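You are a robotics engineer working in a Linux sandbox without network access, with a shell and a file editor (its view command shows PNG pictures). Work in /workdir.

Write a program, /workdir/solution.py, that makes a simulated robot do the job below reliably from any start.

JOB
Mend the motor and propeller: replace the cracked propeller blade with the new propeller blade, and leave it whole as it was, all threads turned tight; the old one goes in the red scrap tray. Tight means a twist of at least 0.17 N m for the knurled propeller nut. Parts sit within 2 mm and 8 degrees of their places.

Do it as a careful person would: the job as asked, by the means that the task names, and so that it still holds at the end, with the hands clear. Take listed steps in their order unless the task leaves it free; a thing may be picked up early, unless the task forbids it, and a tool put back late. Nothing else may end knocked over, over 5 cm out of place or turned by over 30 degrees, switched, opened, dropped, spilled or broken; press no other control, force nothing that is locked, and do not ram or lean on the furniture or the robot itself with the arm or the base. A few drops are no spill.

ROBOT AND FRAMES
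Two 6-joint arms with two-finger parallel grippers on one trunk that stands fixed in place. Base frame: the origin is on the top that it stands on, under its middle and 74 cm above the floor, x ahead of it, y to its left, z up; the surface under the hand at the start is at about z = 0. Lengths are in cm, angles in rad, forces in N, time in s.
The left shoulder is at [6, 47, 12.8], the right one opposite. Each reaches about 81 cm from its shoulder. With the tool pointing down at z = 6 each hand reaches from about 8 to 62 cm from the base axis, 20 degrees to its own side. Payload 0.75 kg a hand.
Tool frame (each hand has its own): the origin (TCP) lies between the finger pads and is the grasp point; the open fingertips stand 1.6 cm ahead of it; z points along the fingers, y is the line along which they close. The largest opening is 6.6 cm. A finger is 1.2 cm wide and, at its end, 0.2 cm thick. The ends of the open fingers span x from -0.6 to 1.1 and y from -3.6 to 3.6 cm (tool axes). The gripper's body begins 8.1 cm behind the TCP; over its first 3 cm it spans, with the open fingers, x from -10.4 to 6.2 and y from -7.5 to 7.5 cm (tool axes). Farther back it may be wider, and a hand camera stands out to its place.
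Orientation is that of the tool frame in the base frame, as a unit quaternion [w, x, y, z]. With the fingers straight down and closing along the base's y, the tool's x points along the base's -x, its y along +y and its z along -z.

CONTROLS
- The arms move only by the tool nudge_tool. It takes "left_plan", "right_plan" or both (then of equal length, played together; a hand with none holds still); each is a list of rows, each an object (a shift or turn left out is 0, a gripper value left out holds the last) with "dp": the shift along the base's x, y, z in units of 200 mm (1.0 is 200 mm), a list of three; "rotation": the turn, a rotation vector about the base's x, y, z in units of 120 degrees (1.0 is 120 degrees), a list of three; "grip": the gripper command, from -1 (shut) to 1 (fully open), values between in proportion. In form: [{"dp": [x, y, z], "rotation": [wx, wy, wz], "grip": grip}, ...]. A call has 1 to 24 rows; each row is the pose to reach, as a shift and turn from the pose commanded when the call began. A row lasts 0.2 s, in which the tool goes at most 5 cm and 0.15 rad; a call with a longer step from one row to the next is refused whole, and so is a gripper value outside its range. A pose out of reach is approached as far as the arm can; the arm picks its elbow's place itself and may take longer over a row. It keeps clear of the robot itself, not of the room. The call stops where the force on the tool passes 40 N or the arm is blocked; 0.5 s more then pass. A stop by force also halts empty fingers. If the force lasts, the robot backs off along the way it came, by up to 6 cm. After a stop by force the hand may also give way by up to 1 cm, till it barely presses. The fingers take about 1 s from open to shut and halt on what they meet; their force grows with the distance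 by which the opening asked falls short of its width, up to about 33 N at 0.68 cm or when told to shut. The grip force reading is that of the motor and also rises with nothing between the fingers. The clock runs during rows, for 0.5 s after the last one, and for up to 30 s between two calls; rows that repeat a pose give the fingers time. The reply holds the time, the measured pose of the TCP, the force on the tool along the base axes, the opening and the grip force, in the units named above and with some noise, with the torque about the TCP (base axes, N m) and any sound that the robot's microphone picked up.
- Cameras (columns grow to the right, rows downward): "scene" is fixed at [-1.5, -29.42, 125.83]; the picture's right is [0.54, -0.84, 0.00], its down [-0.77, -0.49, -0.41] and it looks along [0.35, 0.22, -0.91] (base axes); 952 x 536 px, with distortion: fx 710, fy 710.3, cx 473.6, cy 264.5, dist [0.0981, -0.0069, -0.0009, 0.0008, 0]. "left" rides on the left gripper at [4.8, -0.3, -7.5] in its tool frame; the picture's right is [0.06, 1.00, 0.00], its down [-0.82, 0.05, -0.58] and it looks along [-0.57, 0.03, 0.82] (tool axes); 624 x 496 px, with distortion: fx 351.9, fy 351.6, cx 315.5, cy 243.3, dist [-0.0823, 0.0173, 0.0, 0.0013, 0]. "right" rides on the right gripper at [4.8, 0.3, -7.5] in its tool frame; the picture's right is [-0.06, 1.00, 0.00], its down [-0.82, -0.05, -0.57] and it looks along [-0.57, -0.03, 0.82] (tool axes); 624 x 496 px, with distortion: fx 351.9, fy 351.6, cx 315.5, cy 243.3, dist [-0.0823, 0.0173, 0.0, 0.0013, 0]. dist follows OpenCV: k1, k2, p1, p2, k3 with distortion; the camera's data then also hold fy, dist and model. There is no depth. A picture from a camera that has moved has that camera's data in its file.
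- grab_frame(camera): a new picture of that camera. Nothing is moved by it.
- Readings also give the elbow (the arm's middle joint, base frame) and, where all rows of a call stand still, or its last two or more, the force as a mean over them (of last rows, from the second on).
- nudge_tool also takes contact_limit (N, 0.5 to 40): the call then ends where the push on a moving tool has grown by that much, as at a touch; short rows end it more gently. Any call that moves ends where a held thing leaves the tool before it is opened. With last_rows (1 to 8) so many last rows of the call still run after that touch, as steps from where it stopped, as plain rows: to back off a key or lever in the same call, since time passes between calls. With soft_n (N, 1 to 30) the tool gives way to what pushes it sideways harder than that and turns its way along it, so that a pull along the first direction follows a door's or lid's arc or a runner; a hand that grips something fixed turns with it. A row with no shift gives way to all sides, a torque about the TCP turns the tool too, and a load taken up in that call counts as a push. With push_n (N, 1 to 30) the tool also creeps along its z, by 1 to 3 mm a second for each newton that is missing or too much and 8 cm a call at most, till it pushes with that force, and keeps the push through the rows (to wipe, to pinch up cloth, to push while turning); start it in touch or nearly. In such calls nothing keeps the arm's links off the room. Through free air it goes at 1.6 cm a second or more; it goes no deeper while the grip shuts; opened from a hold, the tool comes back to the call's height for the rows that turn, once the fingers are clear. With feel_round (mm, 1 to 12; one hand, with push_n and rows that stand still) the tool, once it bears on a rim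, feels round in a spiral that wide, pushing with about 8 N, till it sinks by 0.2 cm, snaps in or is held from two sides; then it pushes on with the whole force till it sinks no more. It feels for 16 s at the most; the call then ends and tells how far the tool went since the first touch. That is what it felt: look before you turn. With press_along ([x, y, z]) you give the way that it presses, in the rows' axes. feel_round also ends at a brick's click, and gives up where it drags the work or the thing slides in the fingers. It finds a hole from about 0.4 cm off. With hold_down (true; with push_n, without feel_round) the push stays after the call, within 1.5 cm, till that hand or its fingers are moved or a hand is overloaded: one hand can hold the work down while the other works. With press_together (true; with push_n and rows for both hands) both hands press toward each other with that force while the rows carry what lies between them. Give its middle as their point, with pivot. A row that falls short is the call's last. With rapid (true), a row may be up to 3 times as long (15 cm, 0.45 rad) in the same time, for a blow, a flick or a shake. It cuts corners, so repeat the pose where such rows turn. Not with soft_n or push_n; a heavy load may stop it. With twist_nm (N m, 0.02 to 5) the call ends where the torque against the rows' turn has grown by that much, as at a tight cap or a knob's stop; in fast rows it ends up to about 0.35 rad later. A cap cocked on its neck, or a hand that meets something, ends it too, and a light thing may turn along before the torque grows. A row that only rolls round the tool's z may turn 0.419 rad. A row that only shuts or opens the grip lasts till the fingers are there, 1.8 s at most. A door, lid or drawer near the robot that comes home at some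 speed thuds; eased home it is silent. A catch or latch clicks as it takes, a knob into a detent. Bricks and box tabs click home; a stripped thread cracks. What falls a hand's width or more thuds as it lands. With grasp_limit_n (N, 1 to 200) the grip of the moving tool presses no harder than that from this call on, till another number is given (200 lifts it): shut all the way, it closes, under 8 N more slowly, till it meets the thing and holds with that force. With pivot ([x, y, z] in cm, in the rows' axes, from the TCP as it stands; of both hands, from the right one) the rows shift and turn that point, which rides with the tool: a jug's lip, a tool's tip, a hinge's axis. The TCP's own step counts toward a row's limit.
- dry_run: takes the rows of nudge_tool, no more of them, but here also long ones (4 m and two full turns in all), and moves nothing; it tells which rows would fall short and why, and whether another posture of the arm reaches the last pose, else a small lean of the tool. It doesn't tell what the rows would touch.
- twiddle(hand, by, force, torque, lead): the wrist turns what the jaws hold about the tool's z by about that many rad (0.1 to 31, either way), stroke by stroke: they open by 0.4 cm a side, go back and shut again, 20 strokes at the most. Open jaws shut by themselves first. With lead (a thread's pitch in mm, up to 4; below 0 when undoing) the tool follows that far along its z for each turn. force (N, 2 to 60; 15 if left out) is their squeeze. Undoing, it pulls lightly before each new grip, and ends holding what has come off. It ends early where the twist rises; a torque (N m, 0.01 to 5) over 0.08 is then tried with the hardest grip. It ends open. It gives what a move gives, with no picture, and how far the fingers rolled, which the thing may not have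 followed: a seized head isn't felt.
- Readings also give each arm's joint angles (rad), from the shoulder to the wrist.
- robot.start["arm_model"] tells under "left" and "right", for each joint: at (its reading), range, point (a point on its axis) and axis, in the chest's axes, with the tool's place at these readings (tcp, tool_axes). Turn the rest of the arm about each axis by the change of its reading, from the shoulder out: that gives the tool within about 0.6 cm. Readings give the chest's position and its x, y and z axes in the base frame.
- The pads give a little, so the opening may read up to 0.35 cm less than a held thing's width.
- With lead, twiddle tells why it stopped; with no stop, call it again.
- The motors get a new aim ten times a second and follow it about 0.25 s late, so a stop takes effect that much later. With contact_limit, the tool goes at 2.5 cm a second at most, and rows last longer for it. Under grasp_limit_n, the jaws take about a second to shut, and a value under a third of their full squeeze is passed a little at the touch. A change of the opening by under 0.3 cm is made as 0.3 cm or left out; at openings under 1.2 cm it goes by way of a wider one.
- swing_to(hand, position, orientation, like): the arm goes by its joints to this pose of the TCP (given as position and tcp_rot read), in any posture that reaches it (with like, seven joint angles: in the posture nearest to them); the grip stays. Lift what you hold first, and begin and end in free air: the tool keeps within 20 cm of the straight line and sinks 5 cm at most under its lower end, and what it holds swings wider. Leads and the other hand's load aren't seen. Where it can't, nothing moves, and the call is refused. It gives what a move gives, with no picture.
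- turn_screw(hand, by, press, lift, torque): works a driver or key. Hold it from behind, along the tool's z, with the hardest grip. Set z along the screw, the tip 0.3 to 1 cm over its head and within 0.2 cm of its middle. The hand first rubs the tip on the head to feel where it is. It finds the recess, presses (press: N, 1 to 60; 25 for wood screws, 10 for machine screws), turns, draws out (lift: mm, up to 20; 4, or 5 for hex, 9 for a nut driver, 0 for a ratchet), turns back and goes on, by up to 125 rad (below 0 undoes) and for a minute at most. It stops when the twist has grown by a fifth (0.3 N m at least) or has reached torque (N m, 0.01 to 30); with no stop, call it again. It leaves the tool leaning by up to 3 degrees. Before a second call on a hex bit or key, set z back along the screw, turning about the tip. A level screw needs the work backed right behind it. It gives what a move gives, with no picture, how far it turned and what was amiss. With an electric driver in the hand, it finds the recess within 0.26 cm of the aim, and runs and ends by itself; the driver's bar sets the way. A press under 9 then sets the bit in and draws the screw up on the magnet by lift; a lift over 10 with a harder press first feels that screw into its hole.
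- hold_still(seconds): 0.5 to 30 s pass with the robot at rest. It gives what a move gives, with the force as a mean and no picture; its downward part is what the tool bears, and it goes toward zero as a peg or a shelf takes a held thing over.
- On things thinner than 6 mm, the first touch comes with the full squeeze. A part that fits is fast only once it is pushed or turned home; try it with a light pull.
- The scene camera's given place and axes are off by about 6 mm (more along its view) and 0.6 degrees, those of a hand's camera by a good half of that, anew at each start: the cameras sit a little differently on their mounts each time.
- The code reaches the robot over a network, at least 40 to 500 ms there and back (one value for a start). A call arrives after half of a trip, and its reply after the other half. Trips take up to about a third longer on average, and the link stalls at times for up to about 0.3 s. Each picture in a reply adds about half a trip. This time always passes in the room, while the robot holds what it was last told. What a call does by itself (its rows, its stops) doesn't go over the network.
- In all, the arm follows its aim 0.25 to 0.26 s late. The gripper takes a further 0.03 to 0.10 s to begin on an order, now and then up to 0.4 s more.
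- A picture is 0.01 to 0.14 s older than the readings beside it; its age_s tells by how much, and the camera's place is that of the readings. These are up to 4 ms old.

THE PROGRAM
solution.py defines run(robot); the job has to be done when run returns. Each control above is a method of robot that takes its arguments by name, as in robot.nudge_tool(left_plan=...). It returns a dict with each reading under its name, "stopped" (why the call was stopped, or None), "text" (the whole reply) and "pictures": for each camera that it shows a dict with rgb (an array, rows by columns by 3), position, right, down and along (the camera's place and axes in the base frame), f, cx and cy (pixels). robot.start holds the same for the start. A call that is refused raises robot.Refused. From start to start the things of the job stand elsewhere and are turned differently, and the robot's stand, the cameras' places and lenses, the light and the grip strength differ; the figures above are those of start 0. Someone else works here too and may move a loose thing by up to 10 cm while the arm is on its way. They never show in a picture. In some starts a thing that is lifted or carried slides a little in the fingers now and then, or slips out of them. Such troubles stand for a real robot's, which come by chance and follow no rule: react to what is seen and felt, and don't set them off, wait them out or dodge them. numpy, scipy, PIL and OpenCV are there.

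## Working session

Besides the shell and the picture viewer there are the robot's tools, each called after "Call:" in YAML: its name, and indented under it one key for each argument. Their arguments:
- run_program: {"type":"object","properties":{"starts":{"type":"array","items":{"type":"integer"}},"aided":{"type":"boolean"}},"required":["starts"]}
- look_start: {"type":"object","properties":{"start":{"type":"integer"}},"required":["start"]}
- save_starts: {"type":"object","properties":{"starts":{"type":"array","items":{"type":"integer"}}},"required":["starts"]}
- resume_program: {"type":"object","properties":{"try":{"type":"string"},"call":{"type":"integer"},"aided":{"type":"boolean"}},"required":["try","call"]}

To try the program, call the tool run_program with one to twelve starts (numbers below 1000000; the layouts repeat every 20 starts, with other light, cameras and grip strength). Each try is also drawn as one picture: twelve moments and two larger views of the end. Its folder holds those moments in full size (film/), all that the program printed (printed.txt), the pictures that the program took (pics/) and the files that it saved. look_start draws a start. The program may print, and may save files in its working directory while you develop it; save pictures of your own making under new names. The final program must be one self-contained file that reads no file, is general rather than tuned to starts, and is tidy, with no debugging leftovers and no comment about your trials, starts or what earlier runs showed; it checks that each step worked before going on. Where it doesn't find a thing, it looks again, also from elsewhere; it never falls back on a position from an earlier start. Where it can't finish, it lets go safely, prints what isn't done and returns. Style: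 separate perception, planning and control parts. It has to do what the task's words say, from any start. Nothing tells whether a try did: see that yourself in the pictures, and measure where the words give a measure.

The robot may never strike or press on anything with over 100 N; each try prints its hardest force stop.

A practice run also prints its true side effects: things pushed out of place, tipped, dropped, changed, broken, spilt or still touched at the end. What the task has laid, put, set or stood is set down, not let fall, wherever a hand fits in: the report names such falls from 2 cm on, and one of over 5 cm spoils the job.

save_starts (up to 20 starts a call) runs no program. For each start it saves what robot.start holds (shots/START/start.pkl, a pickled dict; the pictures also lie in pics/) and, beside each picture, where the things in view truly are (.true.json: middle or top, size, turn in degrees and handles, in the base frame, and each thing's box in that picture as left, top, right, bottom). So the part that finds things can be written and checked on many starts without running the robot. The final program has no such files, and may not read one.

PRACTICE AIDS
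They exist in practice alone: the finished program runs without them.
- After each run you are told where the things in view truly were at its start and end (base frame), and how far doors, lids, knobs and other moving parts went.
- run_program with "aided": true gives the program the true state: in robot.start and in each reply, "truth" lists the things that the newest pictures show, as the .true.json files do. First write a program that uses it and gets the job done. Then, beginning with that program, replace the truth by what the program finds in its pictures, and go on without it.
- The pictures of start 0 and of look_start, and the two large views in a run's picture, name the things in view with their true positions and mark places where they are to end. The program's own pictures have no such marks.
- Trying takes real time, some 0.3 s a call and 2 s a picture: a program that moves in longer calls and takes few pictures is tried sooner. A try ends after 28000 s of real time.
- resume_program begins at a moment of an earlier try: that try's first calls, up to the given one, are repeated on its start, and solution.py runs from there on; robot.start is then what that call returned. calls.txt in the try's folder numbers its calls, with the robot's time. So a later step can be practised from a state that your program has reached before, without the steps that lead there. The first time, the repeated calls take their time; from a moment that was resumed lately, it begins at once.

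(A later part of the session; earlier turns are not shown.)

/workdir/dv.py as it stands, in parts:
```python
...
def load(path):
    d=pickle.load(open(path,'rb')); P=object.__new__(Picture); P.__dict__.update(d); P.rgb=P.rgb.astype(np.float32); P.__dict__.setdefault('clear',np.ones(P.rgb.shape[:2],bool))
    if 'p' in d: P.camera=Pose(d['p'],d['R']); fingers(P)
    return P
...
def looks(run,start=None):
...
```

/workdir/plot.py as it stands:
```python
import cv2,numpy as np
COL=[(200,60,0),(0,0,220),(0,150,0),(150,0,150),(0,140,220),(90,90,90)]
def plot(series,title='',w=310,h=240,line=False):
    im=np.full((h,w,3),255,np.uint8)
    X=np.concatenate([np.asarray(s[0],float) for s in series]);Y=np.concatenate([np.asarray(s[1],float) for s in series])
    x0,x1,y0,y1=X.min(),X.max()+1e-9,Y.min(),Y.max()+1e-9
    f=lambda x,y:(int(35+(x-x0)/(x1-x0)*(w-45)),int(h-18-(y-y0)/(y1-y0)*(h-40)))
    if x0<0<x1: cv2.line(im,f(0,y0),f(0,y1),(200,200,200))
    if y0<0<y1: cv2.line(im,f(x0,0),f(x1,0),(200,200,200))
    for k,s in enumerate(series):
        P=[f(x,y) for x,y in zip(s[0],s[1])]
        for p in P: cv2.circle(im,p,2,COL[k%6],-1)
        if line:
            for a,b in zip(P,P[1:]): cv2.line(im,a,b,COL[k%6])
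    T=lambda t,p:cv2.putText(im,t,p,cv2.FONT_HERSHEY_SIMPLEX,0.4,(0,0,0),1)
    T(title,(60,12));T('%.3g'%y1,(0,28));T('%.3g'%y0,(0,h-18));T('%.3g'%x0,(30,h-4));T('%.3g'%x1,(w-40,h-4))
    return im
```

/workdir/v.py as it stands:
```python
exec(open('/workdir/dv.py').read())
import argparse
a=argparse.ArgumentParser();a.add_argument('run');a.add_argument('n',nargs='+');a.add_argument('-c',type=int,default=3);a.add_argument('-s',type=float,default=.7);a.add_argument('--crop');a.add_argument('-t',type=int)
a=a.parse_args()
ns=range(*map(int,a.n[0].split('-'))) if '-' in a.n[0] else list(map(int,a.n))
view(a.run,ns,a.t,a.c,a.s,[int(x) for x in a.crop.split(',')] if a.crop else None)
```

Call:
resume_program:
  try: "038_start2"
  call: 190
  aided: true

```text
start 2: the program ran to its end; ended at 457 s after 147 calls; force stops 0; side effects: none; picture: runs/039_start2/film.png
truly, at the start (base frame, cm): black cross mount middle [33.0, -1.5, 4.8], turned -90.0 degrees; red motor bell middle [33.0, -1.5, 8.8], turned -90.0 degrees; silver drive collar middle [33.0, -1.5, 8.2], turned -90.0 degrees; grey propeller hub middle [33.0, -1.5, 9.2], turned 180.0 degrees; propeller blade middle [41.5, 16.4, 1.5], turned -90.0 degrees; propeller blade middle [36.1, -6.8, 9.3], turned -60.0 degrees; propeller blade middle [36.1, 3.8, 9.3], turned 60.0 degrees; blue hub plate middle [33.0, -1.5, 10.1], turned -90.0 degrees; white spinner back plate middle [33.0, -1.5, 10.9], turned -90.0 degrees; orange spinner middle [33.0, -1.5, 13.3], turned -90.0 degrees; cracked propeller blade middle [26.9, -1.5, 9.3], turned -180.0 degrees; red scrap tray top [45.5, -20.5, 1.6], turned 90.0 degrees; motor stand middle [33.0, -1.5, 3.0], turned -90.0 degrees; red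 scrap tray middle [45.5, -20.5, 2.3], turned -90.0 degrees; motor building board middle [37.0, -1.5, 0.6], turned -90.0 degrees; blue club t-shirt middle [30.0, -48.2, 5.3], its own corners (two of the hem, then the upper outer ends) [[42.1, -46.1, 5.5], [41.7, -52.6, 5.0], [33.0, -55.3, 5.1], [33.5, -41.0, 5.3]], the middle of its top edge [42.6, -48.2, 4.9], 27% lying open
truly, at the end (base frame, cm): black cross mount middle [33.1, -1.5, 4.8], turned -90.0 degrees; red motor bell middle [33.2, -1.5, 8.8], turned -94.0 degrees; silver drive collar middle [33.2, -1.6, 8.2], turned -92.0 degrees; grey propeller hub middle [33.2, -1.5, 9.2], turned -175.0 degrees; propeller blade middle [41.6, 16.3, 1.5], turned -91.0 degrees; propeller blade middle [39.6, -5.4, 1.5], turned -87.0 degrees; propeller blade middle [40.9, -1.5, 1.8], turned 78.0 degrees; blue hub plate middle [23.8, -12.8, 1.6], turned -88.0 degrees; white spinner back plate middle [32.0, -19.5, 1.7], turned -88.0 degrees; knurled propeller nut middle [25.7, -20.0, 1.8], turned -19.0 degrees; orange spinner middle [24.0, -25.6, 3.7], turned -92.0 degrees; cracked propeller blade middle [28.0, -2.0, 5.6], turned -176.0 degrees; red scrap tray top [45.5, -20.5, 1.6], turned 90.0 degrees; motor stand middle [33.0, -1.5, 3.0], turned -90.0 degrees; motor building board middle [37.0, -1.5, 0.6], turned -90.0 degrees; red scrap tray middle [45.5, -20.5, 2.3], turned -90.0 degrees
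0.21] [-0.1 -6.   0.2]
    221 open w 2.43 hub [ 0.02 -0.12  9.77] [179.7   0.7   0.3] corner [ 2.15 -0.04 -0.11] [-0.3 -6.5  0.6]
variant 82 2.3 0.35
 g0.97    238 grip w 0.97 hub [-0.01 -0.14  9.83] [-179.1    0.2   -0.3] corner [ 2.38  0.07 -0.23] [-0.1  8.4 -0.5]
    241 up0.05 w 0.97 hub [-0.05 -0.13  9.85] [-176.8    1.4   -0.4] corner [ 2.43  0.13 -0.17] [-0.1 12.6 -0.8]
    245 up0.45 w 0.97 hub [ 0.   -0.13  9.89] [-176.9    1.2   -0.4] corner [2.36 0.1  0.16] [-0.3 12.5 -0.7]
    250 open w 2.38 hub [ 0.02 -0.1   9.85] [-176.9    0.1    0.7] corner [2.28 0.07 0.03] [ 0.1 12.3 -0.5]
variant 68 2.38 0.4
 g0.97    263 grip w 0.97 hub [-0.03 -0.1   9.94] [-175.8    0.5   -1.4] corner [ 2.3   0.05 -0.05] [-0.1 21.5 -0.6]
  TEXT 265 heard: thud
    267 up0.05 w 0.97 hub [-0.05 -0.06  9.79] [-175.5   -0.    -0.2] corner [2.25 0.06 0.53] [ 0.1 25.3 -0.7]
    268 up0.45 w 0.97 hub [-0.04 -0.07  9.8 ] [-175.3   -0.    -0.2] corner [2.25 0.06 0.54] [ 0.1 25.3 -0.7]
    272 open w 2.38 hub [-0.07 -0.07  9.82] [-176.5   -0.4    0.4] corner [ 2.3   0.1  -0.23] [-0.4 25.8 -0.8]
variant 100 2.22 0.45
 g1.03    284 grip w 1.03 hub [ 0.02 -0.11  9.76] [-175.4    1.2    0.7] corner [ 2.26  0.02 -0.36] [ 0.1 -9.7  1. ]
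    288 up0.05 w 1.03 hub [ 0.08 -0.08  9.74] [-172.8    0.3   -0.8] corner [ 2.16  0.05 -0.04] [ 0.1 -6.   0.5]
    290 up0.45 w 1.03 hub [ 0.08 -0.08  9.73] [-172.8    0.1   -0.6] corner [2.25 0.03 0.25] [-0.  -5.8  0.4]
    295 open w 2.43 hub [ 0.12 -0.04  9.73] [-174.9    0.6    0.1] corner [ 2.34 -0.17 -0.11] [ 0.3 -5.9  0.9]
variant 82 2.3 0.5
 g1.22    306 grip w 1.22 hub [ 0.06 -0.05  9.84] [-175.3    1.     0.4] corner [ 2.3   0.09 -0.46] [-0.   7.8 -0.6]
    310 up0.05 w 1.22 hub [ 0.13 -0.06  9.84] [-173.7    0.3   -0.7] corner [ 2.4   0.18 -0.58] [-0.2 11.7 -0.9]
    313 up0.45 w 1.22 hub [ 0.06 -0.02  9.84] [-174.4    0.6   -0.4] corner [2.24 0.1  0.01] [ 0.1 11.5 -0.6]
    317 open w 2.4 hub [ 0.08 -0.02  9.85] [-175.6   -0.1    0.5] corner [ 2.27  0.06 -0.39] [ 0.1 11.2 -0.6]
variant 68 2.45 0.55
 g1.22    326 grip w 1.22 hub [ 0.01 -0.01  9.79] [-175.7    0.    -0.1] corner [ 2.42 -0.01 -0.49] [-0.4 21.9 -2.3]
    329 up0.05 w 1.22 hub [-0.  -0.   9.8] [-175.7   -0.3    0.3] corner [ 2.45  0.01 -0.36] [-0.6 25.9 -2.9]
    333 up0.45 w 1.22 hub [ 0.   -0.01  9.8 ] [-175.3    0.     0.1] corner [2.41 0.04 0.22] [-0.6 25.7 -2.8]
    336 open w 2.4 hub [ 0.01 -0.    9.81] [-175.6   -0.4    0.5] corner [ 2.42  0.   -0.32] [-0.6 25.8 -2.8]
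```

```bash
cd /workdir && cat > cl.py <<'EOF'
import pickle,sys,glob,numpy as np
d=glob.glob(f'runs/{sys.argv[1]}*')[0]; a,b=map(int,sys.argv[2].split('-')); side=sys.argv[3] if len(sys.argv)>3 else 'right'
with open(d+'/calls.pkl','rb') as f:
    while True:
        try: n,k,o,r=pickle.load(f)
        except EOFError: break
        if a<=n<=b: print(n,k[:5],o or '',f"t{r['t']:.0f}",r[side+'_position'],'q6',r[side+'_joint angles'][-1],'F',r[side+'_ft_force'],'M',r[side+'_moment'],'w',r[side+'_gripper_width'],r[side+'_grasp_force'],(r.get('stopped') or '')[:50])
EOF
python3 cl.py 038_start3 80-108; python3 v.py 038 100-160 -t 1 -c 4 -s 0.6
```

```text
80 nudge  t130 [32.95, -6.21, 14.5] q6 -0.058 F [-1.1, -1.9, -1.8] M [0.17, -0.1, 0.04] w 3.83 0.0 
81 nudge  t132 [32.94, -6.2, 14.52] q6 2.545 F [-2.5, -4.5, -2.1] M [0.12, -0.1, 0.05] w 3.83 0.0 
82 nudge  t134 [32.97, -6.21, 14.54] q6 2.553 F [-0.8, -2.5, 0.1] M [0.03, 0.0, 0.03] w 2.32 33.0 
83 nudge  t136 [32.97, -6.21, 14.56] q6 -0.035 F [2.1, 2.2, 3.1] M [-0.1, 0.13, -0.02] w 2.32 33.0 
84 nudge  t138 [32.96, -6.22, 14.6] q6 -2.628 F [-1.0, -4.1, -1.0] M [0.08, 0.03, -0.01] w 2.32 33.0 
85 nudge  t139 [32.85, -6.35, 14.81] q6 -2.639 F [-5.8, -7.7, -16.4] M [0.34, -0.14, -0.06] w 2.32 33.1 
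86 nudge  t140 [32.99, -6.21, 14.61] q6 -2.641 F [4.7, 4.8, 7.3] M [-0.31, 0.19, -0.03] w 2.32 32.9 
87 nudge  t142 [33.01, -6.17, 14.57] q6 -2.642 F [3.5, 5.5, 2.3] M [-0.19, 0.08, -0.01] w 3.82 0.1 
88 nudge  t144 [32.96, -6.1, 14.5] q6 -0.056 F [1.8, 3.7, 2.0] M [-0.06, 0.03, -0.03] w 3.82 0.0 
89 nudge  t146 [32.93, -6.15, 14.5] q6 2.543 F [-0.4, -1.1, -1.3] M [0.02, -0.04, -0.01] w 3.82 0.0 
90 nudge  t147 [32.9, -6.18, 14.59] q6 2.559 F [-3.0, -5.6, -3.4] M [0.16, -0.1, -0.01] w 3.82 0.0 
91 nudge  t148 [32.95, -6.21, 14.62] q6 2.557 F [-1.1, -4.1, -0.4] M [0.14, -0.15, 0.01] w 2.33 33.4 
92 nudge  t151 [32.97, -6.25, 14.65] q6 -0.037 F [-2.4, -1.7, 0.5] M [0.07, -0.16, -0.05] w 2.32 33.6 
93 nudge  t153 [33.01, -6.24, 14.7] q6 -2.634 F [2.3, 3.2, 3.5] M [-0.22, 0.04, -0.07] w 2.32 32.8 
94 nudge  t154 [32.9, -6.34, 15.05] q6 -2.637 F [-4.7, -8.6, -17.9] M [0.31, -0.17, 0.0] w 2.32 32.9 
95 nudge  t155 [32.96, -6.25, 14.73] q6 -2.637 F [4.4, 7.5, 6.7] M [-0.19, 0.23, -0.06] w 2.32 33.5 
96 nudge  t156 [33.0, -6.18, 14.71] q6 -2.644 F [4.5, 6.7, 1.8] M [-0.2, 0.07, -0.03] w 3.82 0.2 
97 nudge  t158 [33.0, -6.22, 14.68] q6 -0.058 F [0.4, 2.0, 0.3] M [0.01, -0.02, 0.05] w 3.82 0.0 
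98 nudge  t161 [33.01, -6.16, 14.71] q6 2.545 F [2.0, 3.0, 0.3] M [-0.14, 0.07, 0.0] w 3.82 0.1 
99 nudge  t162 [33.05, -6.11, 14.69] q6 2.555 F [-0.8, -2.3, 0.6] M [0.11, -0.08, 0.04] w 2.33 32.8 
100 nudge  t164 [32.99, -6.26, 14.74] q6 -0.028 F [-1.4, -2.9, 0.4] M [0.1, 0.04, -0.01] w 2.33 33.4 
101 nudge  t166 [33.08, -6.25, 14.75] q6 -2.628 F [-2.4, -3.8, 0.2] M [0.0, -0.07, -0.01] w 2.33 33.6 
102 nudge  t168 [33.02, -6.4, 15.33] q6 -2.642 F [-3.0, -3.2, -4.5] M [0.13, -0.16, -0.06] w 2.33 32.7 
103 nudge  t168 [33.06, -6.25, 14.83] q6 -2.642 F [4.9, 6.6, 2.5] M [-0.19, 0.09, -0.02] w 2.33 32.7 
104 nudge  t170 [33.05, -6.25, 14.8] q6 -2.642 F [3.3, 5.4, 2.5] M [-0.09, 0.02, 0.02] w 3.83 0.2 
105 nudge  t172 [33.07, -6.18, 14.83] q6 -0.047 F [2.3, 2.1, 1.9] M [-0.13, 0.11, -0.02] w 3.83 0.0 
106 nudge  t174 [33.04, -6.19, 14.83] q6 2.546 F [2.4, 3.1, 1.2] M [-0.06, 0.11, -0.01] w 3.83 0.0 
107 nudge  t176 [33.04, -6.19, 14.83] q6 2.555 F [2.7, 2.5, 1.3] M [-0.08, 0.09, -0.02] w 2.33 33.3 
108 nudge  t178 [32.24, -5.76, 14.86] q6 0.909 F [1.6, 3.8, 3.7] M [-0.12, 0.02, 0.04] w 0.0 23.8 stopped in row 5 (right hand): the held thing left
```

```bash
cd /workdir && head -12 runs/039_start2/printed.txt; cp tmp/m.png tmp/m1.png; python3 v.py 039 205-275 -c 5 -s 0.9 --crop 130,130,490,490; python3 cl.py 039 255-272
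```

```text
variant 100 2.22 0.3
 g1.03    210 grip w 1.03 hub [-0.03 -0.23  9.82] [178.3   2.8   0.3] corner [ 2.27  0.01 -0.22] [ -0.1 -10.2   0.9]
    214 up0.05 w 1.03 hub [-0.04 -0.21  9.79] [178.    1.3  -0.2] corner [ 2.29 -0.04 -0.22] [ 0.1 -6.1  0.7]
    216 up0.45 w 1.03 hub [-0.01 -0.31 10.13] [178.4  -0.4   2.1] corner [2.27 0.09 0.21] [-0.1 -6.   0.2]
    221 open w 2.43 hub [ 0.02 -0.12  9.77] [179.7   0.7   0.3] corner [ 2.15 -0.04 -0.11] [-0.3 -6.5  0.6]
variant 82 2.3 0.35
 g0.97    238 grip w 0.97 hub [-0.01 -0.14  9.83] [-179.1    0.2   -0.3] corner [ 2.38  0.07 -0.23] [-0.1  8.4 -0.5]
    241 up0.05 w 0.97 hub [-0.05 -0.13  9.85] [-176.8    1.4   -0.4] corner [ 2.43  0.13 -0.17] [-0.1 12.6 -0.8]
    245 up0.45 w 0.97 hub [ 0.   -0.13  9.89] [-176.9    1.2   -0.4] corner [2.36 0.1  0.16] [-0.3 12.5 -0.7]
    250 open w 2.38 hub [ 0.02 -0.1   9.85] [-176.9    0.1    0.7] corner [2.28 0.07 0.03] [ 0.1 12.3 -0.5]
variant 68 2.38 0.4
 g0.97    263 grip w 0.97 hub [-0.03 -0.1   9.94] [-175.8    0.5   -1.4] corner [ 2.3   0.05 -0.05] [-0.1 21.5 -0.6]
255 nudge  t370 [30.95, -2.21, 11.81] q6 -2.168 F [5.9, 6.8, 1.4] M [-0.07, 0.09, 0.03] w 2.38 0.1 
257 nudge  t372 [30.89, -2.16, 11.53] q6 -2.178 F [4.6, 6.7, 2.4] M [-0.18, 0.04, 0.01] w 2.38 0.2 
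258 nudge  t373 [30.89, -2.15, 11.52] q6 -2.178 F [3.5, 4.9, 1.6] M [-0.21, 0.04, 0.05] w 2.38 0.1 
259 nudge  t374 [30.89, -2.07, 11.22] q6 -2.18 F [6.4, 7.9, 1.1] M [-0.15, 0.09, 0.05] w 2.38 0.1 
260 nudge  t375 [30.94, -2.13, 11.25] q6 -2.175 F [-2.3, -1.2, -1.8] M [0.12, -0.07, -0.03] w 2.38 0.1 
261 nudge  t376 [30.95, -2.14, 11.27] q6 -2.175 F [-1.6, -1.7, -1.2] M [0.13, -0.06, -0.04] w 2.38 0.0 
262 nudge  t378 [30.98, -2.19, 11.6] q6 -2.178 F [-6.3, -7.7, 0.1] M [0.17, -0.06, -0.05] w 0.97 32.9 
264 nudge  t379 [31.12, -2.24, 11.58] q6 -2.169 F [-8.2, -11.0, -3.0] M [0.14, -0.17, -0.05] w 0.97 32.9 
265 nudge  t380 [31.19, -2.18, 11.94] q6 -2.159 F [-0.8, -1.5, -1.7] M [-0.09, 0.01, 0.01] w 0.97 32.9 
266 nudge  t381 [31.19, -2.19, 12.21] q6 -2.164 F [-8.2, -9.3, -3.8] M [0.08, -0.18, -0.08] w 0.97 32.4 
269 nudge  t384 [31.2, -2.16, 11.88] q6 -2.168 F [5.2, 5.9, 2.3] M [-0.13, 0.16, 0.06] w 0.97 32.8 
270 nudge  t385 [31.2, -2.22, 11.65] q6 -2.166 F [4.7, 7.5, 1.2] M [-0.11, 0.09, 0.07] w 0.97 33.4 
271 nudge  t386 [31.16, -2.22, 11.45] q6 -2.168 F [4.6, 5.3, 0.9] M [-0.08, 0.12, 0.03] w 2.38 0.0 
```

View /workdir/tmp/m.png

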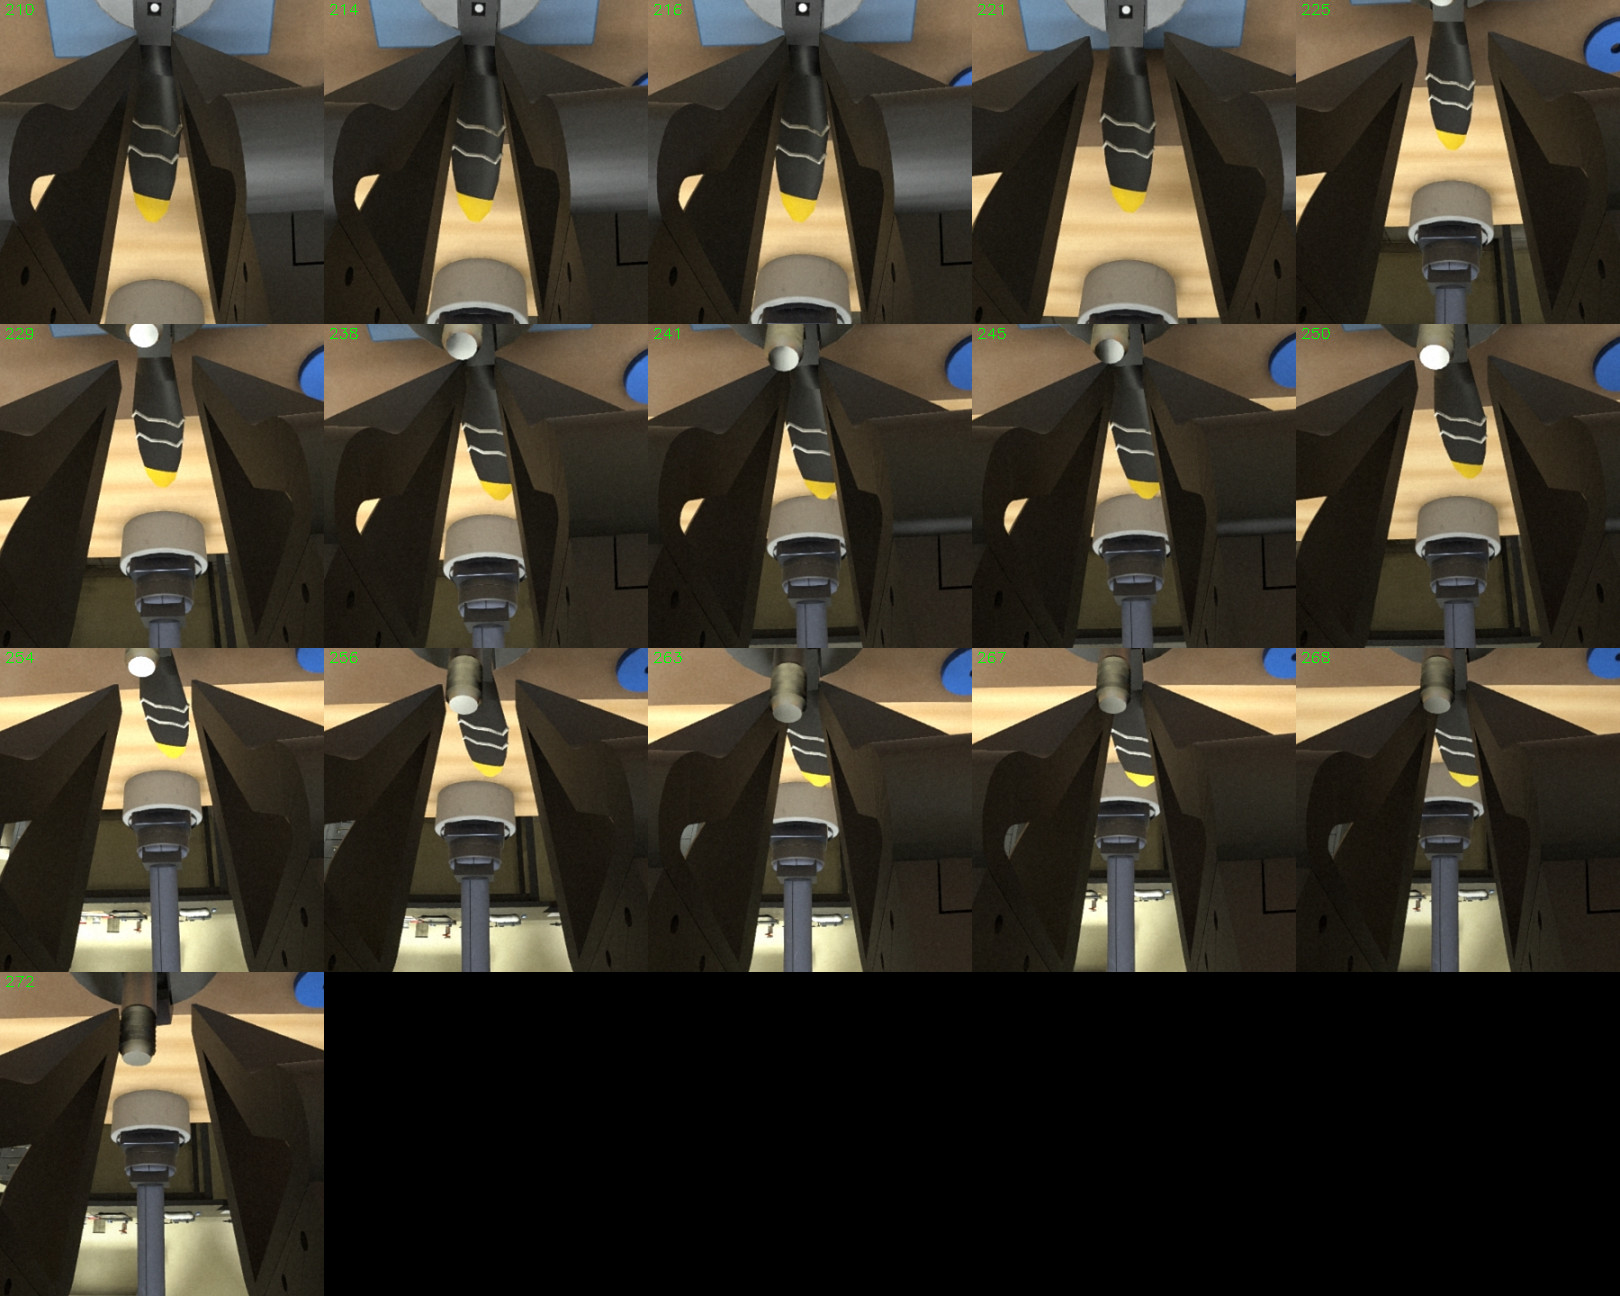

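View /workdir/runs/039_start2/film.png

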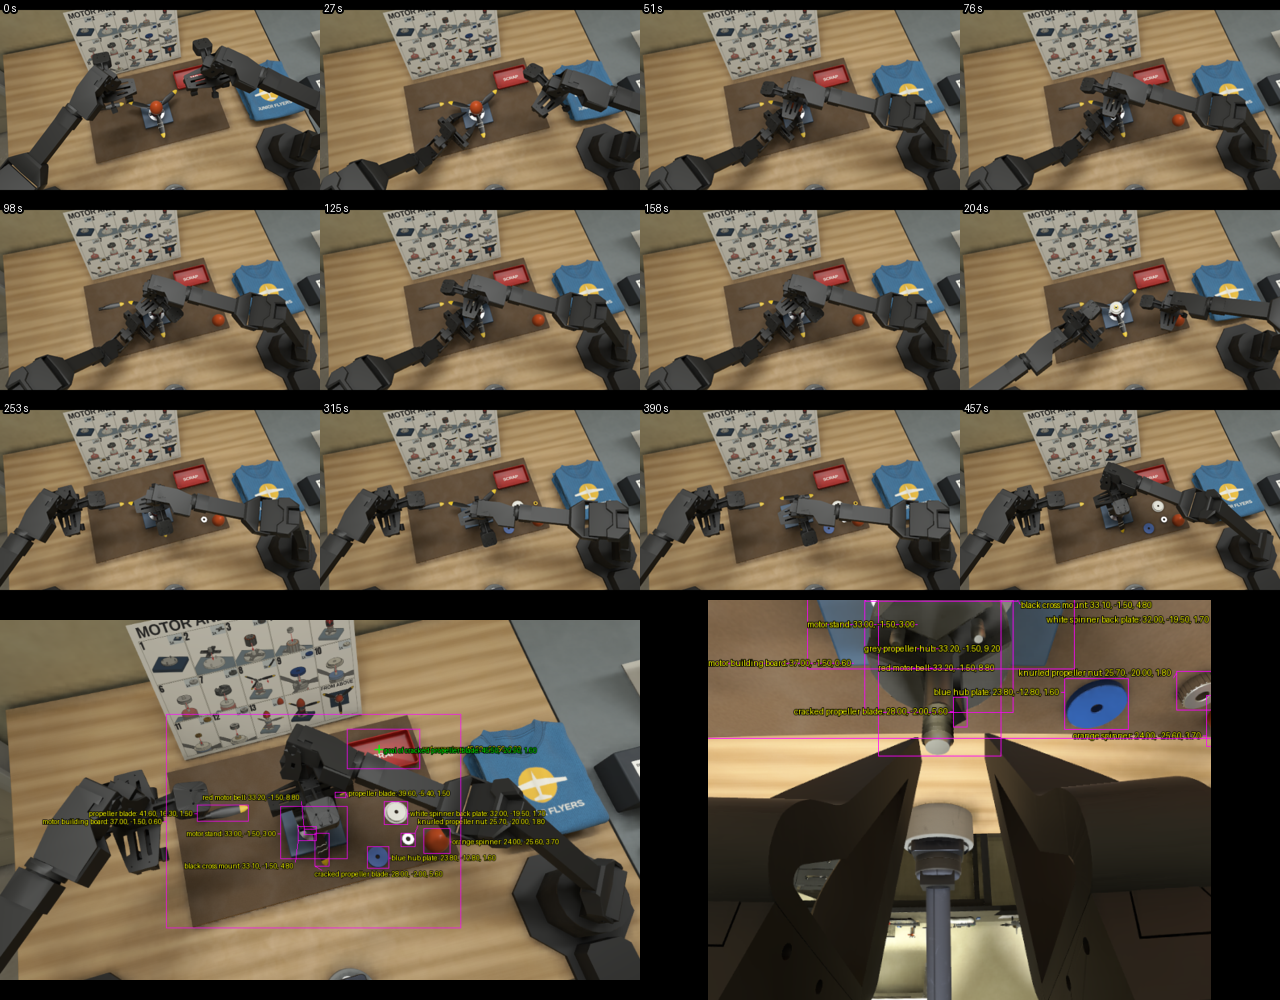

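```bash
cd /workdir && cat > tr.py <<'EOF'
exec(open('/workdir/dv.py').read())
run,st,a,b=sys.argv[1],sys.argv[2],*map(int,sys.argv[3].split('-')); keys=sys.argv[4:]
A=looks(run,st); ax=np.array([33,-6.5 if int(st)%20 in(1,3,11,18) else -1.5,0])
for n,m in A.items():
    if a<=n<=b:
        print(n,m['side'][0],''.join(f" | {t['name'].replace('propeller ','')[-9:]} {np.array(t['centre'])-ax} y{t.get('yaw'):.0f} t{t.get('tilt')}" for t in (m['truth'] or []) if 'centre' in t and any(k in t['name'] for k in keys) and np.linalg.norm((np.array(t['centre'])-ax)[:2])<12))
EOF
python3 tr.py 039 2 190-300 blade 'propeller hub'; python3 tr.py 038 1 10-160 blade 'propeller hub' bell collar
```

```text
193 r  | grey hub [0.1 0.  9.2] y-178 t0 | blade [ 3.4 -5.2  9.1] y-58 t4 | blade [3.1 5.3 9.1] y61 t4 | ked blade [-6.  -0.4  9.1] y-176 t4
195 r  | grey hub [0.1 0.  9.2] y-178 t0 | blade [ 3.4 -5.2  9.1] y-58 t4 | blade [3.1 5.3 9.1] y61 t4 | ked blade [-6.  -0.4  9.1] y-176 t4
203 r  | grey hub [0.1 0.  9.2] y-178 t0 | blade [ 3.4 -5.2  9.1] y-58 t4 | blade [3.1 5.3 9.1] y61 t4 | ked blade [-6.  -0.4  9.1] y-176 t4
210 r  | grey hub [ 0.1 -0.2  9.3] y178 t2 | blade [ 2.9 -5.7  9.2] y-63 t5 | blade [3.1 5.1 9.2] y60 t4 | ked blade [-6.   0.1  9. ] y176 t6
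214 r  | grey hub [ 0.1 -0.2  9.2] y178 t1 | blade [ 2.8 -5.7  9.1] y-63 t5 | blade [3.2 5.1 9.1] y60 t5 | ked blade [-6.1  0.2  9.3] y176 t2
216 r  | grey hub [ 0.1 -0.3  9.6] y178 t3 | blade [ 2.9 -5.8  9.5] y-63 t5 | blade [3.1 5.  9.1] y61 t8 | ked blade [-6.   0.   9.8] y176 t3
221 r  | grey hub [ 0.1 -0.1  9.2] y180 t0 | blade [ 3.1 -5.5  9. ] y-61 t5 | blade [3.1 5.2 9. ] y61 t5 | ked blade [-6.   0.1  9.1] y178 t5
225 r  | grey hub [ 0.1 -0.1  9.2] y180 t0 | blade [ 3.1 -5.5  9. ] y-61 t5 | blade [3.1 5.2 9. ] y61 t5 | ked blade [-6.   0.1  9.1] y178 t5
229 r  | grey hub [ 0.1 -0.1  9.2] y180 t0 | blade [ 3.1 -5.5  9. ] y-61 t5 | blade [3.1 5.2 9. ] y61 t5 | ked blade [-6.   0.1  9.1] y178 t5
238 r  | grey hub [ 0.1 -0.1  9.2] y-179 t0 | blade [ 3.1 -5.5  9.1] y-61 t5 | blade [3.  5.2 9.1] y62 t5 | ked blade [-6.  -0.3  9.2] y-178 t3
241 r  | grey hub [ 0.1 -0.1  9.2] y-177 t0 | blade [ 3.3 -5.4  9.1] y-59 t5 | blade [2.8 5.4 9.1] y64 t5 | ked blade [-6.1 -0.4  9.6] y-178 t1
245 r  | grey hub [ 0.1 -0.1  9.2] y-177 t0 | blade [ 3.3 -5.4  9.1] y-59 t5 | blade [2.8 5.4 9.1] y64 t5 | ked blade [-6.  -0.3  9.9] y-178 t1
250 r  | grey hub [ 0.1 -0.1  9.2] y-177 t0 | blade [ 3.3 -5.3  9.1] y-59 t5 | blade [2.9 5.4 9.1] y64 t4 | ked blade [-6.  -0.3  9. ] y-178 t6
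254 r  | grey hub [ 0.1 -0.1  9.2] y-177 t0 | blade [ 3.3 -5.3  9.1] y-59 t5 | blade [2.9 5.4 9.1] y64 t4 | ked blade [-6.  -0.3  9. ] y-178 t6
256 r  | grey hub [ 0.1 -0.1  9.2] y-177 t0 | blade [ 3.3 -5.3  9.1] y-59 t5 | blade [2.9 5.4 9.1] y64 t4 | ked blade [-6.  -0.3  9. ] y-178 t6
263 r  | grey hub [ 0.2 -0.1  9.4] y-176 t1 | blade [ 3.5 -5.3  9.1] y-58 t6 | blade [2.7 5.4 9.3] y65 t4 | ked blade [-5.9 -0.5  9.3] y-177 t4
267 r  | grey hub [ 0.2 -0.1  9.2] y-175 t0 | blade [ 6.6 -3.9  1.5] y-87 t12 | blade [7.9 0.  1.8] y78 t5 | ked blade [-5.9 -0.5 10.1] y-176 t1
268 r  | grey hub [ 0.2 -0.1  9.2] y-175 t0 | blade [ 6.6 -3.9  1.5] y-87 t12 | blade [7.9 0.  1.8] y78 t5 | ked blade [-5.9 -0.5 10.1] y-176 t1
272 r  | grey hub [ 0.1 -0.1  9.2] y-176 t0 | blade [ 6.6 -3.9  1.5] y-87 t12 | blade [7.9 0.  1.8] y78 t5 | ked blade [-4.6 -0.6  5.8] y-173 t57
275 r  | grey hub [ 0.1 -0.1  9.2] y-176 t0 | blade [ 6.6 -3.9  1.5] y-87 t12 | blade [7.9 0.  1.8] y78 t5 | ked blade [-4.6 -0.6  5.8] y-173 t57
277 r  | grey hub [ 0.1 -0.1  9.2] y-176 t0 | blade [ 6.6 -3.9  1.5] y-87 t12 | blade [7.9 0.  1.8] y78 t5 | ked blade [-4.6 -0.6  5.8] y-173 t57
284 r  | grey hub [ 0.1 -0.1  9.2] y-176 t0 | blade [ 6.6 -3.9  1.5] y-87 t12 | blade [7.9 0.  1.8] y78 t5 | ked blade [-4.6 -0.6  5.8] y-174 t57
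288 r  | grey hub [ 0.2 -0.1  9.2] y-173 t0 | blade [ 6.6 -3.9  1.5] y-87 t12 | blade [7.9 0.  1.8] y78 t5 | ked blade [-4.7 -0.6  6.3] y-174 t54
290 r  | grey hub [ 0.2 -0.1  9.2] y-173 t0 | blade [ 6.6 -3.9  1.5] y-87 t12 | blade [7.9 0.  1.8] y78 t5 | ked blade [-4.8 -0.6  6.6] y-174 t53
295 r  | grey hub [0.2 0.  9.2] y-175 t0 | blade [ 6.6 -3.9  1.5] y-87 t12 | blade [7.9 0.  1.8] y78 t5 | ked blade [-4.6 -0.5  5.8] y-176 t60
299 r  | grey hub [0.2 0.  9.2] y-175 t0 | blade [ 6.6 -3.9  1.5] y-87 t12 | blade [7.9 0.  1.8] y78 t5 | ked blade [-4.6 -0.5  5.8] y-176 t60
10 r  | otor bell [0.  0.  8.8] y-90 t0 | ve collar [0.  0.  8.2] y-90 t0 | grey hub [0.  0.  9.2] y-180 t0 | blade [ 3.1 -5.3  9.3] y-60 t1 | blade [3.1 5.3 9.3] y60 t1 | ked blade [-6.1  0.   9.3] y180 t1
13 l  | otor bell [0.  0.  8.8] y-90 t0 | ve collar [0.  0.  8.2] y-90 t0 | grey hub [0.  0.  9.2] y-180 t0 | blade [ 3.1 -5.3  9.3] y-60 t1 | blade [3.1 5.3 9.3] y60 t1 | ked blade [-6.1  0.   9.3] y180 t1
15 l  | otor bell [0.  0.  8.8] y-90 t0 | ve collar [0.  0.  8.2] y-90 t0 | grey hub [0.  0.  9.2] y-180 t0 | blade [ 3.1 -5.3  9.3] y-60 t1 | blade [3.1 5.3 9.3] y60 t1 | ked blade [-6.1  0.   9.3] y180 t1
18 l  | otor bell [0.  0.  8.8] y-90 t0 | ve collar [0.  0.  8.2] y-90 t0 | grey hub [0.  0.  9.2] y-180 t0 | blade [ 3.1 -5.3  9.3] y-60 t1 | blade [3.1 5.3 9.3] y60 t1 | ked blade [-6.1  0.   9.3] y180 t1
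21 l  | otor bell [0.  0.  8.8] y-90 t0 | ve collar [0.  0.  8.2] y-90 t0 | grey hub [0.  0.  9.2] y-180 t0 | blade [ 3.1 -5.3  9.3] y-60 t1 | blade [3.1 5.3 9.3] y60 t1 | ked blade [-6.1  0.   9.3] y180 t1
26 r  | otor bell [0.1 0.1 8.8] y-90 t0 | ve collar [0.1 0.1 8.2] y-90 t0 | grey hub [0.1 0.1 9.2] y180 t0 | blade [ 3.2 -5.3  9.4] y-60 t1 | blade [3.2 5.3 9.4] y59 t1 | ked blade [-6.  -0.1  9.4] y-178 t1
33 r  | otor bell [0.2 0.  8.8] y-91 t0 | ve collar [0.2 0.  8.2] y-91 t0 | grey hub [0.2 0.  9.3] y179 t0 | blade [ 3.2 -5.3  9.4] y-61 t1 | blade [3.3 5.3 9.4] y59 t1 | ked blade [-6.  -0.1  9.4] y-179 t1
46 r  | otor bell [0.2 0.  8.8] y-91 t0 | ve collar [0.2 0.  8.2] y-91 t0 | grey hub [0.2 0.  9.3] y179 t0 | blade [ 3.2 -5.3  9.4] y-61 t1 | blade [3.3 5.3 9.4] y59 t1 | ked blade [-6.  -0.1  9.4] y-179 t1
109 r  | otor bell [0.2 0.1 8.9] y-92 t0 | ve collar [0.2 0.  8.3] y-92 t0 | grey hub [0.2 0.1 9.4] y178 t0 | blade [ 3.1 -5.3  9.4] y-62 t3 | blade [3.4 5.3 9.3] y58 t4 | ked blade [-6.   0.1  9.3] y-180 t3
131 r  | otor bell [0.1 0.  8.8] y-97 t0 | ve collar [0.1 0.  8.2] y-119 t0 | grey hub [0.1 0.  9.2] y135 t0 | blade [-1.6 -5.9  9.2] y-107 t3 | blade [5.9 1.8 9.2] y17 t3 | ked blade [-4.1  4.4  9.2] y133 t3
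143 r  | otor bell [0.1 0.1 8.8] y-97 t0 | ve collar [0.1 0.1 8.2] y-119 t0 | grey hub [0.1 0.1 9.2] y135 t0 | blade [-1.7 -5.8  9.1] y-107 t4 | blade [5.9 1.8 9.2] y17 t3 | ked blade [-4.2  4.5  9.2] y134 t3
157 r  | otor bell [0.1 0.1 8.8] y-97 t0 | ve collar [0.1 0.1 8.2] y-119 t0 | grey hub [0.1 0.1 9.2] y135 t0 | blade [-1.7 -5.8  9.1] y-107 t4 | blade [5.9 1.8 9.2] y17 t3 | ked blade [-4.2  4.5  9.2] y134 t3
```

```bash
cd /workdir && ls runs/038_start1 runs/038_start1/film | head -50; python3 cl.py 038_start1 120-127 left; python3 cl.py 038_start1 109-131 right | cut -c1-130; cat runs/038_start1/calls.txt | sed -n 118,132p | cut -c1-200
```

```text
runs/038_start1:
calls.pkl
calls.txt
cp_0.pkl
cp_1.pkl
cp_2.pkl
cp_3.pkl
cp_4.pkl
cp_5.pkl
cp_6.pkl
cp_7.pkl
film
film.png
looks.pkl
pics
printed.txt
solution.py

runs/038_start1/film:
00_0s.png
01_18s.png
02_42s.png
03_58s.png
04_74s.png
05_91s.png
06_115s.png
07_138s.png
08_163s.png
09_194s.png
10_242s.png
11_279s.png
120 nudge  t212 [33.1, -5.13, 6.27] q6 3.061 F [0.2, 0.1, -1.3] M [-0.01, 0.03, 0.02] w 4.08 32.9 
121 nudge  t213 [33.11, -5.14, 6.28] q6 3.06 F [-0.6, 1.4, -1.2] M [-0.09, -0.05, -0.01] w 5.78 0.1 
122 nudge  t214 [31.64, -3.12, 6.51] q6 3.058 F [3.6, -5.8, -4.4] M [0.19, 0.13, -0.07] w 5.78 0.0 
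123 nudge  t216 [30.57, -1.43, 7.07] q6 3.058 F [2.8, -6.1, -5.2] M [0.16, 0.09, -0.07] w 5.78 0.1 
124 nudge  t222 [34.98, 5.69, 11.12] q6 0.759 F [-0.3, -1.3, -3.7] M [0.1, 0.0, 0.05] w 5.78 0.1 
125 nudge  t224 [29.7, 1.42, 14.95] q6 0.211 F [-0.1, -0.3, -3.8] M [0.09, -0.03, 0.01] w 5.78 0.1 
126 nudge  t226 [28.68, 3.1, 19.03] q6 0.113 F [-4.5, 8.9, -3.2] M [-0.18, -0.1, 0.0] w 5.78 0.0 
127 nudge  t229 [34.25, 18.78, 20.7] q6 -0.74 F [4.3, -4.4, 1.4] M [-0.11, -0.17, 0.0] w 6.58 0.0 
110 nudge  t199 [22.62, -22.22, 3.74] q6 -0.079 F [0.2, 1.3, 2.3] M [-0.17, 0.11, -0.02] w 2.36 32.7 
111 nudge  t200 [22.55, -22.31, 3.57] q6 -0.079 F [0.4, 1.2, 3.0] M [-0.13, 0.07, -0.02] w 2.36 32.7 
112 nudge  t202 [22.56, -22.43, 3.31] q6 -0.082 F [-1.5, -0.9, 1.5] M [0.01, -0.02, 0.01] w 2.36 33.3 
113 nudge  t203 [22.55, -22.43, 3.2] q6 -0.082 F [-0.5, 0.1, 3.5] M [-0.14, 0.08, 0.0] w 2.36 32.9 
114 nudge  t204 [22.54, -22.51, 3.04] q6 -0.082 F [0.8, -1.9, 2.3] M [-0.12, 0.11, 0.0] w 2.36 32.7 
115 nudge  t205 [22.53, -22.52, 3.01] q6 -0.082 F [-1.8, -3.4, 6.5] M [-0.04, 0.08, -0.01] w 2.34 33.3 
116 nudge  t207 [22.53, -22.51, 2.96] q6 -0.082 F [-2.4, -5.2, 11.2] M [-0.07, 0.15, -0.02] w 2.36 33.0 
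117 nudge  t208 [22.54, -22.5, 2.96] q6 -0.082 F [-3.0, -6.1, 14.9] M [-0.16, 0.19, -0.05] w 2.34 33.1 
118 nudge  t209 [22.54, -22.49, 2.95] q6 -0.082 F [-5.1, -7.7, 20.9] M [-0.33, 0.21, -0.03] w 2.34 33.0 
119 nudge  t211 [23.06, -22.67, 2.89] q6 -0.093 F [1.4, -7.1, 14.2] M [-0.08, 0.33, 0.04] w 4.26 0.0 
120 nudge  t212 [22.96, -22.87, 5.85] q6 -0.087 F [0.1, 0.5, -4.3] M [0.16, -0.06, -0.04] w 4.34 0.2 
121 nudge  t213 [23.0, -22.84, 6.02] q6 -0.087 F [1.2, 1.6, -4.1] M [0.09, -0.03, -0.02] w 4.34 0.0 
122 nudge  t214 [23.02, -22.83, 6.05] q6 -0.087 F [1.1, 2.4, -3.3] M [0.06, -0.03, -0.02] w 4.34 0.0 
123 nudge  t216 [23.03, -22.82, 6.07] q6 -0.087 F [1.5, 2.3, -3.1] M [0.04, -0.05, 0.02] w 4.34 0.0 
124 nudge  t222 [23.08, -22.77, 6.21] q6 -0.087 F [1.9, 2.7, -2.7] M [0.04, -0.01, -0.02] w 4.34 0.1 
125 nudge  t224 [23.09, -22.76, 6.25] q6 -0.087 F [1.3, 2.8, -3.0] M [0.03, -0.02, 0.0] w 4.34 0.0 
126 nudge  t226 [23.1, -22.74, 6.24] q6 -0.087 F [2.1, 2.0, -2.3] M [0.07, -0.03, -0.04] w 4.34 0.0 
127 nudge  t229 [23.11, -22.73, 6.28] q6 -0.089 F [1.2, 1.9, -2.0] M [0.04, 0.0, 0.0] w 4.34 0.1 
128 nudge  t231 [22.97, -23.22, 16.34] q6 -0.091 F [1.0, -0.1, -3.3] M [0.11, -0.03, -0.01] w 4.34 0.1 
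129 nudge  t236 [32.35, -6.09, 16.54] q6 -2.072 F [-3.2, -7.7, -1.5] M [0.11, -0.02, 0.03] w 3.64 0.1 
130 nudge  t237 [32.43, -5.8, 16.18] q6 -2.073 F [2.6, 4.3, 1.1] M [-0.09, 0.03, -0.04] w 3.64 0.1 
118 209.4 s nudge_tool
119 210.7 s nudge_tool
120 212.0 s nudge_tool
121 213.3 s nudge_tool
122 214.4 s nudge_tool
123 215.7 s nudge_tool
124 221.6 s nudge_tool
125 223.8 s nudge_tool
126 226.1 s nudge_tool
127 229.1 s nudge_tool
128 231.0 s nudge_tool
129 235.9 s nudge_tool
130 237.0 s nudge_tool
131 237.4 s grab_frame
132 239.3 s nudge_tool
```

```bash
cd /workdir && cat > cq.py <<'EOF'
import pickle,sys,glob,numpy as np
d=glob.glob(f'runs/{sys.argv[1]}*')[0]; side=sys.argv[2]; R=[tuple(map(int,a.split('-'))) for a in sys.argv[3:]]
with open(d+'/calls.pkl','rb') as f:
    while True:
        try: n,k,o,r=pickle.load(f)
        except EOFError: break
        if any(a<=n<=b for a,b in R): print(n,f"t{r['t']:.0f}",r[side+'_position'],r[side+'_joint angles'],r[side+'_gripper_width'])
EOF
python3 cq.py 038_start1 left 11-24 120-127; echo; python3 cq.py 038_start2 left 11-24; grep '^\[[56]\]' runs/038_start2/printed.txt; python3 - <<'EOF'
import pickle,numpy as np
s=pickle.load(open('/workdir/shots/1/start.pkl','rb'))
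for k,v in s['arm_model']['left'].items(): print(k,np.round(v,2).tolist())
EOF
```

```text
11 t18 [32.68, 19.58, 21.17] [0.791, 0.072, 0.0, 1.538, 0.016, 1.522, -0.771] 6.6
12 t20 [27.75, 2.53, 19.55] [1.117, 0.363, 0.0, 1.19, -0.003, 1.422, 0.073] 6.6
14 t24 [28.91, 0.35, 16.29] [1.133, 0.195, 0.0, 1.663, -0.077, 0.667, 0.147] 5.8
16 t30 [35.74, 3.0, 11.18] [1.148, 0.34, 0.0, 2.086, -2.375, 0.712, 2.466] 5.8
17 t32 [29.39, 0.6, 7.77] [1.152, 0.377, 0.0, 2.19, -2.953, 0.721, 3.047] 5.8
19 t35 [31.24, -2.01, 5.69] [1.138, 0.524, 0.0, 2.072, -2.978, 0.805, 3.056] 5.8
20 t36 [31.29, -2.16, 5.9] [1.138, 0.524, 0.0, 2.065, -2.978, 0.803, 3.056] 5.8
22 t39 [32.98, -5.11, 6.12] [1.129, 0.588, 0.0, 1.929, -2.986, 0.745, 3.056] 5.8
23 t40 [33.04, -5.08, 6.07] [1.126, 0.588, 0.0, 1.927, -2.991, 0.742, 3.058] 5.8
24 t42 [33.06, -5.1, 6.11] [1.124, 0.588, 0.0, 1.927, -3.002, 0.742, 3.065] 4.08
120 t212 [33.1, -5.13, 6.27] [1.126, 0.585, 0.0, 1.923, -2.99, 0.738, 3.061] 4.08
121 t213 [33.11, -5.14, 6.28] [1.126, 0.585, 0.0, 1.923, -2.99, 0.738, 3.06] 5.78
122 t214 [31.64, -3.12, 6.51] [1.138, 0.534, 0.0, 2.028, -2.979, 0.794, 3.058] 5.78
123 t216 [30.57, -1.43, 7.07] [1.147, 0.482, 0.0, 2.112, -2.972, 0.826, 3.058] 5.78
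124 t222 [34.98, 5.69, 11.12] [1.131, 0.279, 0.0, 1.745, -0.7, 0.738, 0.759] 5.78
125 t224 [29.7, 1.42, 14.95] [1.129, 0.209, 0.0, 1.672, -0.148, 0.698, 0.211] 5.78
126 t226 [28.68, 3.1, 19.03] [1.114, 0.374, 0.0, 1.189, -0.049, 1.433, 0.113] 5.78
127 t229 [34.25, 18.78, 20.7] [0.796, 0.133, 0.0, 1.475, -0.023, 1.529, -0.74] 6.58

11 t16 [32.68, 24.49, 21.23] [0.691, -0.033, 0.0, 1.663, 0.017, 1.513, -0.864] 6.59
12 t18 [27.8, 7.47, 19.55] [1.058, 0.209, 0.0, 1.414, 0.019, 1.361, 0.028] 6.59
14 t21 [29.16, 5.46, 16.35] [1.066, 0.058, 0.0, 1.843, -0.016, 0.628, 0.056] 5.81
16 t25 [29.7, 5.61, 8.84] [1.073, 0.278, 0.0, 2.363, 0.073, -0.824, -0.021] 5.81
18 t27 [31.27, 2.8, 6.02] [1.072, 0.445, 0.0, 2.243, 0.066, -0.901, -0.017] 5.81
19 t28 [31.39, 2.78, 6.21] [1.066, 0.447, 0.0, 2.241, 0.054, -0.911, -0.007] 5.81
21 t30 [32.97, 0.27, 6.3] [1.061, 0.497, 0.0, 2.126, 0.047, -0.852, -0.007] 5.81
22 t32 [33.16, 0.09, 6.3] [1.059, 0.499, 0.0, 2.117, 0.051, -0.84, -0.007] 5.81
23 t33 [33.15, 0.07, 6.26] [1.058, 0.499, 0.0, 2.115, 0.042, -0.836, 0.0] 4.08
24 t37 [33.17, 0.05, 6.28] [1.058, 0.499, 0.0, 2.115, 0.042, -0.836, 0.0] 4.08
[5] let go of the bell #122 t196 p14
[6] take off the washer #128 t209 p14
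at [0.94, 0.55, 0.0, 0.65, 0.0, 1.95, 0.94]
range [[-3.05, 3.05], [-1.82, 1.22], [0.0, 0.0], [0.03, 3.11], [-3.05, 3.05], [-1.83, 2.2], [-3.05, 3.05]]
point [[6.0, 47.0, -4.8], [6.0, 47.0, 0.0], [6.0, 47.0, 0.0], [18.25, 30.21, 22.44], [29.24, 15.14, 29.66], [34.74, 7.6, 33.26], [34.66, 7.71, 22.79]]
axis [[0.0, 0.0, -1.0], [0.81, 0.59, 0.0], [0.0, 0.0, 0.0], [0.81, 0.59, 0.0], [-0.55, 0.75, -0.36], [0.81, 0.59, -0.0], [0.01, -0.01, 1.0]]Traceback (most recent call last):
  File "<stdin>", line 3, in <module>
    return _wrapfunc(a, 'round', decimals=decimals, out=out)
    return _wrapit(obj, method, *args, **kwds)
    result = getattr(arr, method)(*args, **kwds)
numpy._core._exceptions._UFuncOutputCastingError: Cannot cast ufunc 'multiply' output from dtype('float64') to dtype('bool') with casting rule 'same_kind'
```

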